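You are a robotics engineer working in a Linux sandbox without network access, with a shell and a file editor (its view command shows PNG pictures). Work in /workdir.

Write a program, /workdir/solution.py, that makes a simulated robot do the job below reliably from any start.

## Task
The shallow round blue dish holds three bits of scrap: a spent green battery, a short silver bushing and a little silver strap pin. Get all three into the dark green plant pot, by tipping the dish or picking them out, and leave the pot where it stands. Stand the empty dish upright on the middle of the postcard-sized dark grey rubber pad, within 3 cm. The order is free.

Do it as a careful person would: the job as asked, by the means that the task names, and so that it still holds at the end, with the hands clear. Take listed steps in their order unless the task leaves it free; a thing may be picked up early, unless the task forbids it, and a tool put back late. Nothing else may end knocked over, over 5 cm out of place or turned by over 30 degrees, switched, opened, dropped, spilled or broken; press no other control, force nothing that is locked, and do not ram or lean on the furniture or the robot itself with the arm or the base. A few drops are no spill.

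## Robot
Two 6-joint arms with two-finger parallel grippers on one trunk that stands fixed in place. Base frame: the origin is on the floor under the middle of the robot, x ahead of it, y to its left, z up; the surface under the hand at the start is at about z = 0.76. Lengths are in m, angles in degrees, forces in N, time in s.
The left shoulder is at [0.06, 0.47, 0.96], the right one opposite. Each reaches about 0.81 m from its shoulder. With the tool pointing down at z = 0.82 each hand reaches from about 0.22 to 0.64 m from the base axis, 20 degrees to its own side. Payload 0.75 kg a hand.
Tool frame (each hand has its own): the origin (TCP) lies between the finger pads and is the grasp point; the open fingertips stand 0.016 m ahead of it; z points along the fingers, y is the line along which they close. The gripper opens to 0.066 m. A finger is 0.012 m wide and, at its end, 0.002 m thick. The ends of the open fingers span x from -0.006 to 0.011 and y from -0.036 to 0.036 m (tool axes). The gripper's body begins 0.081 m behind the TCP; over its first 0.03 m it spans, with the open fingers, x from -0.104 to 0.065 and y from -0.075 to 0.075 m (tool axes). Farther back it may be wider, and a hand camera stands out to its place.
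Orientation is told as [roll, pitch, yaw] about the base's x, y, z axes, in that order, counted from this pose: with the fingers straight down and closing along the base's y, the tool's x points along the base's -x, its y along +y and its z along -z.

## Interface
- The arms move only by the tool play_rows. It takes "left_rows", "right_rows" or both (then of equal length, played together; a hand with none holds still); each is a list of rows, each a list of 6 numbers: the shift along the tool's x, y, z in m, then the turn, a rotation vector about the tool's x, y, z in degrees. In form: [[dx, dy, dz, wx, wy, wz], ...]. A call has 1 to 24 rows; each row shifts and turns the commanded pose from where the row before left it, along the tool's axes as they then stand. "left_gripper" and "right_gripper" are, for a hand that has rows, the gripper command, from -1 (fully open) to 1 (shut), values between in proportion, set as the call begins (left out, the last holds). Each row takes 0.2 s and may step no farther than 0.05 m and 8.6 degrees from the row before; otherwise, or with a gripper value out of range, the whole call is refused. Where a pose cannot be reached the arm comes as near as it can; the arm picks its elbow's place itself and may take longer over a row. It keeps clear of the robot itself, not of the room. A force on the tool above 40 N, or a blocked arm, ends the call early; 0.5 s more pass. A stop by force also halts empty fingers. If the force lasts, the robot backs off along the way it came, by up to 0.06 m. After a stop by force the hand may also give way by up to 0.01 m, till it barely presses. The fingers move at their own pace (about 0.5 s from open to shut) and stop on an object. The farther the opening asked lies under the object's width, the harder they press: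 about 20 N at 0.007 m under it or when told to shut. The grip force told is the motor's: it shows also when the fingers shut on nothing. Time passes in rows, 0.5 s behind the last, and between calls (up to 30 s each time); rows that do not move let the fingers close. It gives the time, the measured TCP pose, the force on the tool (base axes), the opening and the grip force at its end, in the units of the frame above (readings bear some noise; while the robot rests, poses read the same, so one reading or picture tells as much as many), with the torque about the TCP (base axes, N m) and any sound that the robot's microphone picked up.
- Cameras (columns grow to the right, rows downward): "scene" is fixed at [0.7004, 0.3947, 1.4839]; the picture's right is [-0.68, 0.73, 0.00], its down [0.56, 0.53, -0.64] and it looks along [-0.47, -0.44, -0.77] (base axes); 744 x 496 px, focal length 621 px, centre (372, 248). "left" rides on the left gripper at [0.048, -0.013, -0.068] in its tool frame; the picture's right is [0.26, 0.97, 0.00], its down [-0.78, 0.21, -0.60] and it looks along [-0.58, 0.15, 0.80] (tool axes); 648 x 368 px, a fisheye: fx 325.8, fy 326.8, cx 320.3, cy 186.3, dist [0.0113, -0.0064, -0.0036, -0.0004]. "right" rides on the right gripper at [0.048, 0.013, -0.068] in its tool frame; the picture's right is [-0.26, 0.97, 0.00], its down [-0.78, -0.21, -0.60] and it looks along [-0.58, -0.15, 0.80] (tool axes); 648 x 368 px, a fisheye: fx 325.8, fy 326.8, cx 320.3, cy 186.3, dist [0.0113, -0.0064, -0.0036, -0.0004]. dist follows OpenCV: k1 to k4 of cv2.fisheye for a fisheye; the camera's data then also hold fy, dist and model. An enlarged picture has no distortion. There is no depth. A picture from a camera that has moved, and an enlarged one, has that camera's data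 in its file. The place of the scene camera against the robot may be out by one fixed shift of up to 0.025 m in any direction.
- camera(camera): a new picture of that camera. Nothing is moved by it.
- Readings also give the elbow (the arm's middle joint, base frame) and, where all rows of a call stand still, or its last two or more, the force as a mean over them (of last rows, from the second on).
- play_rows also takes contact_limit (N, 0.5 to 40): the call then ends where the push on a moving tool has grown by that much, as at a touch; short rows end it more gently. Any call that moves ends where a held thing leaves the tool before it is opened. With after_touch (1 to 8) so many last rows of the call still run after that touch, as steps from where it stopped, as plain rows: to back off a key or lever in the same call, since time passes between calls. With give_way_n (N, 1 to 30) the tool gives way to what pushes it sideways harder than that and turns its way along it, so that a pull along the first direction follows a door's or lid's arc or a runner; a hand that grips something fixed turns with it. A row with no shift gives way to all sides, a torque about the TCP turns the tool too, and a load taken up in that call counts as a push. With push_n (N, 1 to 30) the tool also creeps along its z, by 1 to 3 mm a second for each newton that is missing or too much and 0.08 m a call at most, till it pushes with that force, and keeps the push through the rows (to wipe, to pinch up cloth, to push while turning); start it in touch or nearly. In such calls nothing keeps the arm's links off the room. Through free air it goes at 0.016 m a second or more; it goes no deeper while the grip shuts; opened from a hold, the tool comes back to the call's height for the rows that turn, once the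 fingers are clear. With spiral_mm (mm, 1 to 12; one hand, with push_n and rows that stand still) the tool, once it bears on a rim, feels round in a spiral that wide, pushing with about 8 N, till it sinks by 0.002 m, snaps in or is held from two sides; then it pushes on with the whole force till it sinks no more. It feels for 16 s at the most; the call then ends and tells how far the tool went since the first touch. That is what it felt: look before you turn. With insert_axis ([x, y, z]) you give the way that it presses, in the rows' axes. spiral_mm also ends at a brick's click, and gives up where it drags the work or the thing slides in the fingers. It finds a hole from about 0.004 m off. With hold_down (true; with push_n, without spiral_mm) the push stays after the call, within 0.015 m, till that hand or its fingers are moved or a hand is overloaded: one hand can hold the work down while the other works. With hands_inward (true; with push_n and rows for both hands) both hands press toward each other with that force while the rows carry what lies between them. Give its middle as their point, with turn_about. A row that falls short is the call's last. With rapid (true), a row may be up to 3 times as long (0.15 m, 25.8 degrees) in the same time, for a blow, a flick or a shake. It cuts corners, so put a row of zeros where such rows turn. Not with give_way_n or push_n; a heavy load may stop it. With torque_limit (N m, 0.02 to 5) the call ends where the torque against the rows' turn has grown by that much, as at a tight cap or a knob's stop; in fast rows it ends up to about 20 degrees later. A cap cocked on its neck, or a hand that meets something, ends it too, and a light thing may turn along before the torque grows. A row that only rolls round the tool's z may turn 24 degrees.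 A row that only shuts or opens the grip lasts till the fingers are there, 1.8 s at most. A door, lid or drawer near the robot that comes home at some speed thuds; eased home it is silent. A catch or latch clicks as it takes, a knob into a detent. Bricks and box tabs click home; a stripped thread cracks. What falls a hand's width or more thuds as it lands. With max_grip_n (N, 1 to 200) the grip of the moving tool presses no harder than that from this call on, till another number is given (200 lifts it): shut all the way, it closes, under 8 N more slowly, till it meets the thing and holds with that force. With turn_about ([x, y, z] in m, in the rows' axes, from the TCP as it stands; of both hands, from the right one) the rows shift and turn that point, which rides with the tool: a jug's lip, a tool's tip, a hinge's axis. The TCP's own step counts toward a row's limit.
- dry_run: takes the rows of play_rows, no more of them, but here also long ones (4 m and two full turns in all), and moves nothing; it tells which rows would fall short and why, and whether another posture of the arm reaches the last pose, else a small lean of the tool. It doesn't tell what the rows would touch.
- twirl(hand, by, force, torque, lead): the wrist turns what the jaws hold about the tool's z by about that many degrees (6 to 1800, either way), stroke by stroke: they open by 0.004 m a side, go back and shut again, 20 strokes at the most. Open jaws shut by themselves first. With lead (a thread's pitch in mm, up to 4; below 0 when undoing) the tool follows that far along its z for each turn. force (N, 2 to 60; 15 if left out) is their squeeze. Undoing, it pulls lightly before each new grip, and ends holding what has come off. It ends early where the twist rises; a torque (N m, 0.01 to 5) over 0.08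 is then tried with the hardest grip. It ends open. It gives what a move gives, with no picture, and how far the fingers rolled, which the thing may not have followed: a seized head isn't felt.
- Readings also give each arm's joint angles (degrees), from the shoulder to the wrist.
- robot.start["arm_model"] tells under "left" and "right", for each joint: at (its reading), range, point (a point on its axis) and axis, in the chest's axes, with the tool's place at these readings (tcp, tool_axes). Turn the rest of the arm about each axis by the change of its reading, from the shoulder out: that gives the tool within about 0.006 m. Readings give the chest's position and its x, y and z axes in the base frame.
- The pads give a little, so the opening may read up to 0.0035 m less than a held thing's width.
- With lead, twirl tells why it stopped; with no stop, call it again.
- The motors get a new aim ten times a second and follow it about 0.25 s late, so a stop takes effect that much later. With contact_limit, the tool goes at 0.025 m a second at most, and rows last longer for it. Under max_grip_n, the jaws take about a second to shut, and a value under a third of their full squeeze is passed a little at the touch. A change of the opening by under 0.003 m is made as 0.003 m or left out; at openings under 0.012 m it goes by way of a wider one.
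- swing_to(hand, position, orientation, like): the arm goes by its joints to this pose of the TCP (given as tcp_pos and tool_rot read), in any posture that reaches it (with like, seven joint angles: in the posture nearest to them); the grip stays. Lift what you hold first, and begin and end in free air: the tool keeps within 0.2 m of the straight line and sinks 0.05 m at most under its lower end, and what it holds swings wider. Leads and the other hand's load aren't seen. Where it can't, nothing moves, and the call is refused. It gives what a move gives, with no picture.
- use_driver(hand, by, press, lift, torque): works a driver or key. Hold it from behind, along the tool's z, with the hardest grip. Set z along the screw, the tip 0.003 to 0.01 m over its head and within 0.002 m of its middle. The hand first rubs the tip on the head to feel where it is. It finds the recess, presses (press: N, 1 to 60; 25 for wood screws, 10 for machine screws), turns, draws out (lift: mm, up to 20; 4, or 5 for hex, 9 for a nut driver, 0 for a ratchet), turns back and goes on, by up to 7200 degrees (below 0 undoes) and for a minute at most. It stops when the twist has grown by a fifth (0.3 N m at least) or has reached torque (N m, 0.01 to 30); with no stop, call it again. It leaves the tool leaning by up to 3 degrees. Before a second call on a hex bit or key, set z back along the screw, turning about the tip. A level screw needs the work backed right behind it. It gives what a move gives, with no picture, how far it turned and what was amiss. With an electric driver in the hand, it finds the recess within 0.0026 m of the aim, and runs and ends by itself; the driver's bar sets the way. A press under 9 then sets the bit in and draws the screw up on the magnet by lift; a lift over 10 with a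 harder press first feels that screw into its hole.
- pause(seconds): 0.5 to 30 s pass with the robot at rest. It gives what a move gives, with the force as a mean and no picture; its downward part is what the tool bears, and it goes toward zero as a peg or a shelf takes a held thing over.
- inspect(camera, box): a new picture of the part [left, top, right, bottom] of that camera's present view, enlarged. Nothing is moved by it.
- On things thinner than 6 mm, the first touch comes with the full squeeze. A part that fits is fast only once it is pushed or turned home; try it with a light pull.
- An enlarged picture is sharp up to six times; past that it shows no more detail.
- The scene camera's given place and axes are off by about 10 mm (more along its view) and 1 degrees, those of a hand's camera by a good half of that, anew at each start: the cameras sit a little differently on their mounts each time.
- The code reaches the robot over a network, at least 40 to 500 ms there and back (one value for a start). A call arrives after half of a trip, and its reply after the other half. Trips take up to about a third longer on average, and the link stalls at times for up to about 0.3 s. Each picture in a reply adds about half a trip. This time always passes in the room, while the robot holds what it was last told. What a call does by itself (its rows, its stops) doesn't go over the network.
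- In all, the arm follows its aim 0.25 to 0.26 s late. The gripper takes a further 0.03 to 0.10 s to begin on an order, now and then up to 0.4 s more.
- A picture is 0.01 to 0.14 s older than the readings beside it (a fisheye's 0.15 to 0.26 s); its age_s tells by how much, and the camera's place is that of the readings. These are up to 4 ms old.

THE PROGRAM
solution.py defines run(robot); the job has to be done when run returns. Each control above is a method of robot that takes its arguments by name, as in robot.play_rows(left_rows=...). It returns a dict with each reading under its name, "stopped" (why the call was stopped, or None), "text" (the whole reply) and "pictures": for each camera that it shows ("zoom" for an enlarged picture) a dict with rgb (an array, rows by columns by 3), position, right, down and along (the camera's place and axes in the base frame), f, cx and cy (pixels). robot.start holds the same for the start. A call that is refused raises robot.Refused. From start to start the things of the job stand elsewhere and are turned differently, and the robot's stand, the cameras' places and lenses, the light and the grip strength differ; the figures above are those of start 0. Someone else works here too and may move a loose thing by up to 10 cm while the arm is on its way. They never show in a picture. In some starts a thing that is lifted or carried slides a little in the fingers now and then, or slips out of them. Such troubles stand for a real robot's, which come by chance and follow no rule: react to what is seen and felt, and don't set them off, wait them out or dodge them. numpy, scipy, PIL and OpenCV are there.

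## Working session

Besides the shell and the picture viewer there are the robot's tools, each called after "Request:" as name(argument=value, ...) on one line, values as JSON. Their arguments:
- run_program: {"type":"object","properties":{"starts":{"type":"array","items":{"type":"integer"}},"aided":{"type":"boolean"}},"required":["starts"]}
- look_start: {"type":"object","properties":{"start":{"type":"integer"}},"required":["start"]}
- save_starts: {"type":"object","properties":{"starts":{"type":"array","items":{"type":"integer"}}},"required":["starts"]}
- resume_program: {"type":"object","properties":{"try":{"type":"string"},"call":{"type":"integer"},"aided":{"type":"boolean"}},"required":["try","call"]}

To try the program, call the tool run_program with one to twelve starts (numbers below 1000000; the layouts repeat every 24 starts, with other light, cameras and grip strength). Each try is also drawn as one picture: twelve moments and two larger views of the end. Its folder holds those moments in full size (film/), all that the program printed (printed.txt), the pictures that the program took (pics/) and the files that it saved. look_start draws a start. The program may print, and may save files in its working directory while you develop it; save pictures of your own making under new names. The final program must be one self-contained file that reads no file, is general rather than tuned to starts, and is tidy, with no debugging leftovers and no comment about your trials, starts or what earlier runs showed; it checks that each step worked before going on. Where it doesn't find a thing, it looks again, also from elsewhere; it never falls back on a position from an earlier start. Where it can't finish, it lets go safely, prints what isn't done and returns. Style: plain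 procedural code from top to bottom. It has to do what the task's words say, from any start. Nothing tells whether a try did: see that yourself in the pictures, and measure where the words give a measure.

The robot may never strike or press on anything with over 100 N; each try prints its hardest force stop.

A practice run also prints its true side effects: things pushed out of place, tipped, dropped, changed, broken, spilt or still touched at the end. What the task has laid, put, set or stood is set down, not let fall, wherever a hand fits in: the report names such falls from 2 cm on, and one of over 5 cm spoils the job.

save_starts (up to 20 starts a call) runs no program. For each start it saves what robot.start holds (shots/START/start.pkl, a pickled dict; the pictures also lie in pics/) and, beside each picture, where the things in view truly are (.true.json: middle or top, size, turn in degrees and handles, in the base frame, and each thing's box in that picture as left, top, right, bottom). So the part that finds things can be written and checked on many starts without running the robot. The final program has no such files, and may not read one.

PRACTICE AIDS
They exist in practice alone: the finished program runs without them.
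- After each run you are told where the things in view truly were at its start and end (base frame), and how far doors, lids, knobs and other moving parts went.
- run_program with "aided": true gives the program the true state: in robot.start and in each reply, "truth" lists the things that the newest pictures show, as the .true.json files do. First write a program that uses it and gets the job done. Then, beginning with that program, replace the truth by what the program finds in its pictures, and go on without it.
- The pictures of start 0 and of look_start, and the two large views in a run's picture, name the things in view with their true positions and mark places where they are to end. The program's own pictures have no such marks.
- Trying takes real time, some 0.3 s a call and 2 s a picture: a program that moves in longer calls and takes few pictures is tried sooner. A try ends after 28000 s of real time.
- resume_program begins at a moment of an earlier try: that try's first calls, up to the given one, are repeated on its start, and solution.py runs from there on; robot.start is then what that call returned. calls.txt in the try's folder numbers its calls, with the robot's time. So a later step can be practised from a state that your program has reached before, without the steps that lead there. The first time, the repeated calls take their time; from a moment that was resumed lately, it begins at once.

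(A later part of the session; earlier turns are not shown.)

View /workdir/dev/a.png

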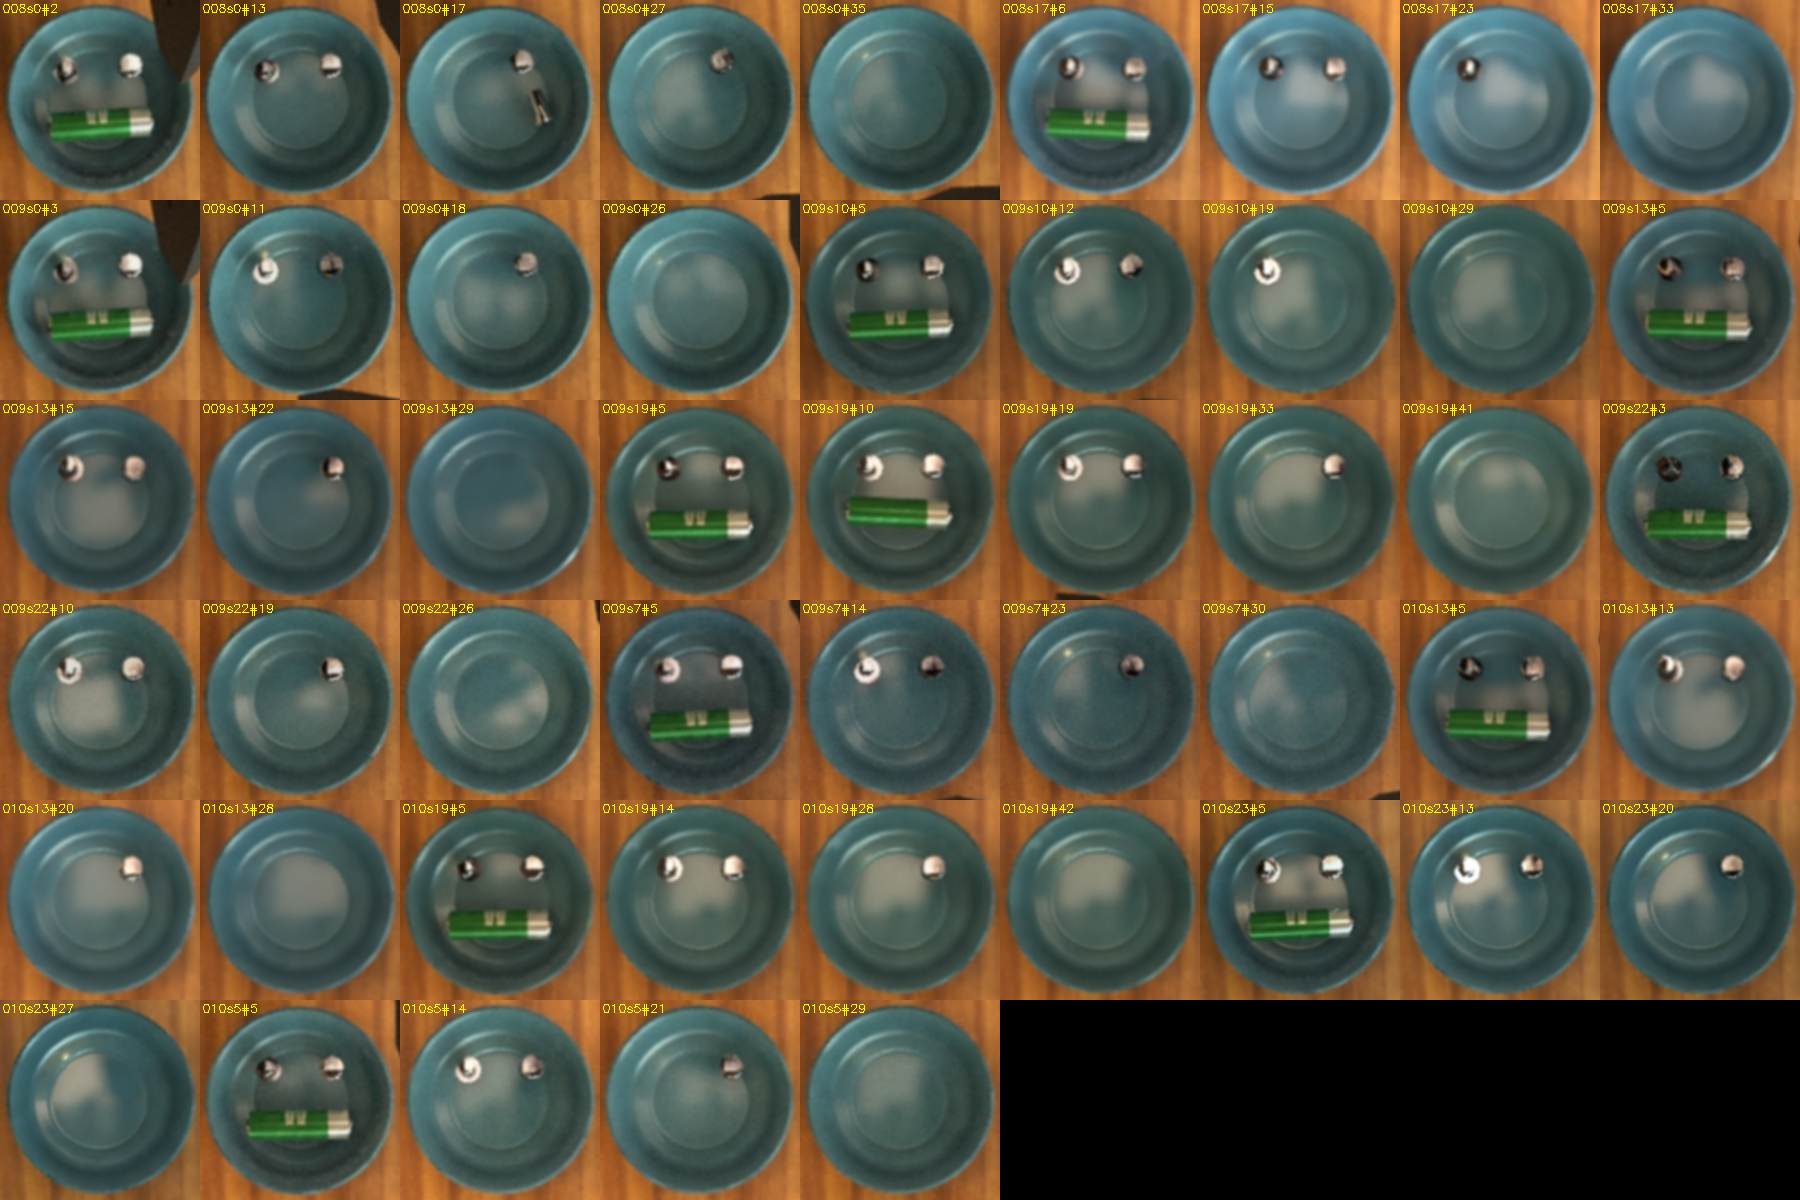

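```bash
cd /workdir; ls; ls src dev runs; wc -l src/*; cat src/1_head.py src/2_vision.py
```

```text
build.sh
dev
pics
runs
shots
solution.py
src
start0
dev:
a.png
b.png
base.py
c1.py
c2.py
f1.py
f2.py
hook.py
j1.py
j2.py
j3.py
k1.py
lm.py
m0.png
m1.png
m2.png
m2.py
mont.py
mv.py
pm.py
s.sh
t_dbg.py
t_plan.py
t_scene.py
t_size.py
tv.py
v.py
vis.py

runs:
003_start0
004_start0
004_start1
005_start2
005_start3
005_start4
005_start5
005_start6
005_start7
005_start8
005_start9
006_start10
006_start11
006_start12
006_start4
007_start0
007_start1
007_start3
008_start0
008_start17
009_start0
009_start10
009_start13
009_start19
009_start22
009_start7
010_start13
010_start19
010_start23
010_start5

src:
1_head.py
2_vision.py
4_motion.py
5_job.py
   99 src/1_head.py
  240 src/2_vision.py
  177 src/4_motion.py
  279 src/5_job.py
  795 total
"""Empty the blue dish into the plant pot, bit by bit, and stand the dish on the rubber pad.

The scene camera tells roughly where dish, pot and pad stand. Every grasp and every release is then
aimed with the hand's own camera, relative to the fingertips that it sees, because the arm's readings
are too loose for things of a centimetre. Lengths are in m and angles in degrees. A pose is the point
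between the fingertips together with the tool's axes. The place of dish or pot is the middle of its rim.
"""
from itertools import product

import cv2
import numpy as np
from scipy.ndimage import gaussian_filter1d, map_coordinates
from scipy.spatial.transform import Rotation

HANDS = ("left", "right")
UP = np.array([0.0, 0.0, 1.0])
TABLE_Z = 0.76
ZONE = (0.16, 0.72, -0.42, 0.48)         # x and y range of the bench that the hands can work on
BITS = 3

# Round things: (radius, depth under the rim) of rings on their outline, the rim first.
DISH = {"rings": [(0.045, 0.0)], "height": 0.0235}
POT = {"rings": [(0.0417, 0.0), (0.0412, 0.012), (0.0323, 0.085)], "height": 0.085}
DISH_DEPTH = 0.0168                      # from the rim down to the floor inside
DISH_FLOOR_RADIUS = 0.033
DISH_WALL_LEAN = 30.0
PAD_SIZE = (0.16, 0.092, 0.002)
BATTERY_LENGTH, BIT_RADIUS = 0.05, 0.007

# The hand, in tool axes. A finger's y counts outward from its gripping face.
TIP = np.array([0.0027, 0.0, 0.0155])
FINGER_OUTLINE = np.array([[0.0163, 0.0179, -0.025], [0.0074, 0.0025, 0.0155], [0.0074, 0.0, 0.0155],
                           [-0.0020, 0.0, 0.0155], [-0.0158, 0.0036, -0.025]])
FINGER = np.vstack([FINGER_OUTLINE[2] + (FINGER_OUTLINE - FINGER_OUTLINE[2]) * part for part in (0.3, 0.65, 1.0, 1.3)]
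                   + [FINGER_OUTLINE[1:4]])
KNUCKLE = np.array(list(product((-0.024, 0.021), (0.004, 0.036), (-0.034, -0.06))))
BODY = np.array([*product(np.linspace(-0.104, 0.065, 11), np.linspace(-0.075, 0.075, 9), [-0.081]),
                 *product((0.035, 0.065), (-0.03, 0.0, 0.03), [-0.06])])
FULL_OPENING = 0.066

# The arms. Their joints turn about z, y, y, z, y, z.
SHOULDER = {"left": np.array([0.06, 0.47, 0.96]), "right": np.array([0.06, -0.47, 0.96])}
UPPER_ARM, FOREARM, WRIST_TO_TIP = 0.306, 0.3, TIP + [0.0, 0.0, 0.2]
BASE_FRONT, BASE_TOP = 0.15, 0.833       # the robot's own base plate
# By how much friction leaves each joint behind its command when it turns down and when it turns up.
# The shoulder's share is per metre of reach. What is left over is learnt as a bias while the arm moves.
SLACK = np.array([[-0.12, -3.5, 0.0, -0.15, -0.4, -0.1], [0.12, 0.6, 0.65, 0.15, 0.1, 0.1]])

TRAVEL_Z, VIEW_Z = 0.915, 0.895          # heights of the fingertips
PICK_OPENING, RIM_OPENING = 0.025, 0.026
PICK_HEIGHT = 0.004                      # of the fingertips over what a bit lies on
CARRY_HEIGHT = 0.03
OUT_OF_REACH = 12.0                      # as the cost of a plan


# ---------------------------------------------------------------- geometry

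def about_z(angle):
    c, s = np.cos(np.radians(angle)), np.sin(np.radians(angle))
    return np.array([[c, -s, 0.0], [s, c, 0.0], [0.0, 0.0, 1.0]])


def about_y(angle):
    return np.roll(about_z(angle), -1, (0, 1))


def about_x(angle):
    return np.roll(about_z(angle), 1, (0, 1))


def tool_axes(heading, pitch=0.0, roll=0.0):
    """Fingers down with the camera's side toward the heading, then pitched that way and rolled."""
    return about_z(heading) @ about_x(180) @ about_y(pitch) @ about_x(roll)


def bearing(vector):
    return np.degrees(np.arctan2(vector[1], vector[0]))


def apart(a, b):
    """Level distance."""
    return np.linalg.norm((np.asarray(a) - b)[..., :2], axis=-1)


def ramp(value, zero, one):
    return np.clip((value - zero) / (one - zero), 0.0, 1.0)


def circle(radius, count=72):
    angle = np.linspace(0, 2 * np.pi, count, endpoint=False)
    return radius * np.stack([np.cos(angle), np.sin(angle), 0 * angle], 1)


def zone_around(place, reach):
    return place[0] - reach, place[0] + reach, place[1] - reach, place[1] + reach


def cheapest(options):
    return min(options, key=lambda option: option[0])
# ---------------------------------------------------------------- pictures

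def axes_of(pic):
    return np.array([pic["right"], pic["down"], pic["along"]], float)


def project(pic, points):
    """Pixels at which the points show."""
    c = (np.asarray(points, float) - pic["position"]) @ axes_of(pic).T
    if pic.get("model") == "fisheye":
        off_axis = np.hypot(c[..., 0], c[..., 1]) + 1e-12
        angle = np.arctan2(off_axis, c[..., 2])
        scale = angle * np.polyval([*pic["dist"][::-1], 1.0], np.minimum(angle, 1.4) ** 2) / off_axis
    else:
        scale = 1.0 / np.maximum(c[..., 2], 1e-3)
    return np.stack([pic["cx"] + pic["f"] * scale * c[..., 0],
                     pic["cy"] + pic.get("fy", pic["f"]) * scale * c[..., 1]], -1)


def moved_camera(pic, rotation, shift):
    """The same picture with its camera turned about the origin and then shifted."""
    turned = {key: rotation @ pic[key] for key in ("right", "down", "along")}
    return {**pic, **turned, "position": rotation @ pic["position"] + shift}


def prepared(pic):
    """Adds what the finders need: how wood-coloured each pixel is, and which pixels may be used."""
    rgb = cv2.GaussianBlur(pic["rgb"].astype(np.float32), (0, 0), 0.7)
    warmth = 2 * rgb[..., 0] - rgb[..., 1] - rgb[..., 2]
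    usable = np.zeros(warmth.shape, np.float32)
    usable[2:-2, 2:-2] = 1
    return {**pic, "smooth": rgb, "warmth": warmth / max(np.percentile(warmth, 85), 60.0), "usable": usable}


def masked(pic, bodies, margin):
    """The picture without the pixels that the convex bodies (arrays of points) cover, and a margin round them."""
    usable = pic["usable"].copy()
    for points in bodies:
        hull = cv2.convexHull(np.round(project(pic, points)).astype(np.int32))
        cv2.fillConvexPoly(usable, hull, 0)
        cv2.polylines(usable, [hull], True, 0, 2 * margin)
    return {**pic, "usable": usable}


def sample(field, pixels):
    return map_coordinates(field, [pixels[..., 1], pixels[..., 0]], order=1, cval=0.0)


def top_view(pic, zone, z, cell):
    """The picture as it lies on the level plane z: colours, usable cells and each cell's place."""
    x, y = np.meshgrid(np.arange(zone[0], zone[1], cell), np.arange(zone[2], zone[3], cell), indexing="ij")
    places = np.stack([x, y, np.full_like(x, z)], -1)
    pixels = project(pic, places).astype(np.float32)
    rgb = cv2.remap(pic["smooth"], pixels, None, cv2.INTER_LINEAR)
    return rgb, cv2.remap(pic["usable"], pixels, None, cv2.INTER_LINEAR) > 0.99, places


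def likeness(rgb, name):
    """From 0 to 1, how well each colour suits the named thing."""
    r, g, b = rgb[..., 0], rgb[..., 1], rgb[..., 2]
    total = r + g + b + 20
    if name == "dish":
        return ramp((g + b - 2 * r) / total, -0.04, 0.06) * ramp((b - g) / total, -0.09, -0.04) * ramp(total, 70, 120)
    if name == "pot":
        return ramp((g - b) / total, 0.03, 0.08) * ramp((r - g) / total, 0.07, 0.01) * ramp(total, 300, 220)
    if name == "battery":
        return ramp((g - np.maximum(r, b)) / total, 0.05, 0.12)
    return ramp(np.abs(r - b) / total, 0.17, 0.11) * ramp((g - (r + b) / 2) / total, 0.05, 0.025) * ramp(total, 480, 380)


def edges_along(pic, pixels, normals, reach):
    """The strongest step from a thing out to the warmer wood, within reach of each pixel along its normal."""
    offsets = np.arange(-reach - 2, reach + 2.01, 0.5)
    line = pixels[:, None] + normals[:, None] * offsets[None, :, None]
    slope = 10 * gaussian_filter1d(sample(pic["warmth"], line), 2.0, axis=1, order=1)
    slope *= gaussian_filter1d(sample(pic["usable"], line), 2.0, axis=1) > 0.97
    row, peak = np.arange(len(line)), np.argmax(slope[:, 4:-4], axis=1) + 4
    before, at, after = slope[row, peak - 1], slope[row, peak], slope[row, peak + 1]
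    between = np.clip(0.5 * (before - after) / np.minimum(before - 2 * at + after, -1e-9), -1, 1)
    return pixels + normals * (offsets[peak] + 0.5 * between)[:, None], at > 0.12


def fit_outline(pic, outline, guess, spread, reach):
    """Fits a model's parameters so that its outline lies on the picture's edges.

    outline(parameters) gives a function from parameters to pixels, and the outward normals there.
    Returns the parameters, the share of the outline that is in view, and the share of that on an edge.
    """
    guess, spread = np.array(guess, float), np.array(spread, float)
    now = guess.copy()
    for window in (reach, reach, max(reach / 2, 4), max(reach / 4, 3), 3):
        pixels_at, normals = outline(now)
        edges, found = edges_along(pic, pixels_at(now), normals, window)
        for tolerance in (window, window / 2, window / 4, window / 4):
            pixels = pixels_at(now)
            miss = ((edges - pixels) * normals).sum(1)
            slopes = np.stack([((pixels_at(now + 0.01 * step) - pixels) * normals).sum(1) * 100
                               for step in np.diag(spread)], 1)
            weight = found / (1 + (miss / tolerance) ** 2) ** 2 / 4
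            pull = slopes.T @ (weight * miss) - (now - guess) / spread
            now += spread * np.linalg.solve(slopes.T @ (weight[:, None] * slopes) + np.eye(len(now)), pull)
    pixels = pixels_at(now)
    in_view = sample(pic["usable"], pixels) > 0.99
    on_edge = found & in_view & (np.abs(((edges - pixels) * normals).sum(1)) < 1.8)
    return now, in_view.mean(), on_edge.sum() / max(in_view.sum(), 1)


def convex_outline(pic, placed):
    """An outline for fit_outline: the convex hull of the points that placed(parameters) gives."""
    def outline(parameters):
        pixels = project(pic, placed(parameters))
        corners = cv2.convexHull(pixels.astype(np.float32), returnPoints=False)[:, 0]
        following = np.roll(corners, -1)
        sides = pixels[following] - pixels[corners]
        lengths = np.linalg.norm(sides, axis=1) + 1e-9
        along = np.linspace(0, lengths.sum(), 120, endpoint=False)
        side = np.searchsorted(np.cumsum(lengths), along, side="right")
        part = ((along - (np.cumsum(lengths) - lengths)[side]) / lengths[side])[:, None]

        def pixels_at(other):
            points = placed(other)
            return project(pic, points[corners[side]] * (1 - part) + points[following[side]] * part)
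        return pixels_at, (sides[:, ::-1] * [1, -1] / lengths[:, None])[side]
    return outline


def best_places(pic, name, zone, z, shapes):
    """Where a patch of the thing's colour has one of the shapes, best first: [(place, index of the shape)]."""
    rgb, usable, places = top_view(pic, zone, z, 0.003)
    colour, usable = (likeness(rgb, name) * usable).astype(np.float32), usable.astype(np.float32)
    scores = []
    for shape in shapes:
        around = cv2.dilate(shape, np.ones((9, 9), np.uint8)) - cv2.dilate(shape, np.ones((3, 3), np.uint8))
        share = []
        for mask, least in ((shape, 0.5), (around, 0.3)):
            kernel = mask.astype(np.float32) / mask.sum()
            seen = cv2.filter2D(usable, -1, kernel, borderType=cv2.BORDER_CONSTANT)
            share.append(cv2.filter2D(colour, -1, kernel, borderType=cv2.BORDER_CONSTANT) / np.maximum(seen, least))
        scores.append(share[0] - share[1])
    score, which = np.max(scores, 0), np.argmax(scores, 0)
    found = []
    while len(found) < 3 and score.max() > 0.3:
        cell = np.unravel_index(np.argmax(score), score.shape)
        found.append((places[cell], which[cell]))
        score[np.linalg.norm(places - places[cell], axis=-1) < 0.05] = 0
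    return found


def shape_cells():
    return np.mgrid[-36:37, -36:37] * 0.003


def on_level(pic, place, z):
    """A place seen by the scene camera, rid of that camera's error along its view."""
    return place - pic["along"] * (place[2] - z) / pic["along"][2]


def find_round(pic, name, near=None):
    """The middle of the dish's or the pot's rim, or None, and how the picture leans against the level.

    A hand may lean by some degrees against its readings, so its picture is set level about the fingertips.
    """
    thing = DISH if name == "dish" else POT
    rings = np.vstack([circle(radius) - depth * UP for radius, depth in thing["rings"]])
    disc = (np.hypot(*shape_cells()) < thing["rings"][0][0]).astype(np.uint8)
    in_hand = "tip" in pic
    pivot = pic["tip"] if in_hand else np.zeros(3)
    spread = [0.02, 0.02, 0.015, 0.05, 0.05] if in_hand else [0.03, 0.03, 0.03, 1e-6, 1e-6]
    z = TABLE_Z + thing["height"]

    def lean(v):
        return Rotation.from_rotvec([v[3], v[4], 0.0]).as_matrix()

    outline = convex_outline(pic, lambda v: (rings + v[:3] - pivot) @ lean(v).T + pivot)
    zone = ZONE if near is None else zone_around(near, 0.16)
    guesses = [place for place, _ in best_places(pic, name, zone, z, [disc])] + ([] if near is None else [near])
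    best, most = None, 0.0
    for place in guesses:
        reach = 0.013 * pic["f"] / np.linalg.norm(place - pic["position"])
        v, in_view, on_edge = fit_outline(pic, outline, [*place, 0, 0], spread, reach)
        if on_edge > 0.6 and in_view * on_edge > max(most, 0.22):
            best, most = v, in_view * on_edge
            if on_edge > 0.9:
                break
    if best is None:
        return None, np.eye(3)
    return best[:3] if in_hand else on_level(pic, best[:3], z), lean(best)


def find_pad(pic, dish=None):
    """The middle of the pad in a scene picture, or None. What the dish hides of it is left out."""
    if dish is not None:
        pic = masked(pic, [np.vstack([dish + circle(0.049), dish + circle(0.036) - DISH["height"] * UP])], 2)
    x, y = shape_cells()
    turns = np.radians(np.arange(0, 180, 10))
    shapes = [((np.abs(x * np.cos(a) + y * np.sin(a)) < PAD_SIZE[0] / 2)
               & (np.abs(y * np.cos(a) - x * np.sin(a)) < PAD_SIZE[1] / 2)).astype(np.uint8) for a in turns]
    corners = np.array([[a * PAD_SIZE[0] / 2, b * PAD_SIZE[1] / 2, 0.0] for a in (-1, 1) for b in (-1, 1)])
    z = TABLE_Z + PAD_SIZE[2]
    outline = convex_outline(pic, lambda v: corners @ about_z(np.degrees(v[3])).T + v[:3])
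    for place, which in best_places(pic, "pad", ZONE, z, shapes):
        reach = 0.012 * pic["f"] / np.linalg.norm(place - pic["position"])
        v, in_view, on_edge = fit_outline(pic, outline, [*place, turns[which]], [0.03, 0.03, 0.03, 0.2], reach)
        if in_view > 0.4 and on_edge > 0.55:
            return on_level(pic, v[:3], z)
    return None


def finger_points(points, opening, side):
    return (points + [0.0, opening / 2, 0.0]) * [1, side, 1]


def fit_mount(pic, opening):
    """By what rotation and shift a hand's camera is off, and the share of the fingers' outline that bears this out.

    The picture's camera has to be given in tool axes.
    """
    points, ahead, sides = [], [], []
    for side in (-1, 1):
        corners = finger_points(FINGER_OUTLINE, opening, side)
        for first, parts in ((0, np.linspace(0.1, 0.97, 14)), (2, np.linspace(0.2, 0.8, 6)), (3, np.linspace(0.05, 0.7, 12))):
            for part in parts:
                points.append(corners[first] + part * (corners[first + 1] - corners[first]))
                ahead.append(points[-1] + 0.01 * (corners[first + 1] - corners[first]))
                sides.append([-side, side])
    points = np.array(points)
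    normals = (project(pic, ahead) - project(pic, points))[:, ::-1] * sides
    normals /= np.linalg.norm(normals, axis=1, keepdims=True)

    shifts = np.mgrid[-9:10, -9:10, -8:9].reshape(3, -1).T * [0.0015, 0.0015, 0.0025] @ axes_of(pic)
    pixels = project(pic, points + shifts[:, None])
    contrast = sample(pic["warmth"], pixels + 4 * normals) - sample(pic["warmth"], pixels - 4 * normals)
    shift = shifts[np.argmax(np.clip(contrast, -0.3, 0.3).mean(1))]

    def pixels_at(v):
        return project(pic, Rotation.from_rotvec(v[3:]).apply(points) + v[:3])

    v, _, on_edge = fit_outline(pic, lambda _: (pixels_at, normals), [*shift, 0, 0, 0], [0.005] * 3 + [0.01] * 3, 8)
    back = Rotation.from_rotvec(-v[3:]).as_matrix()
    return back, -back @ v[:3], on_edge
```

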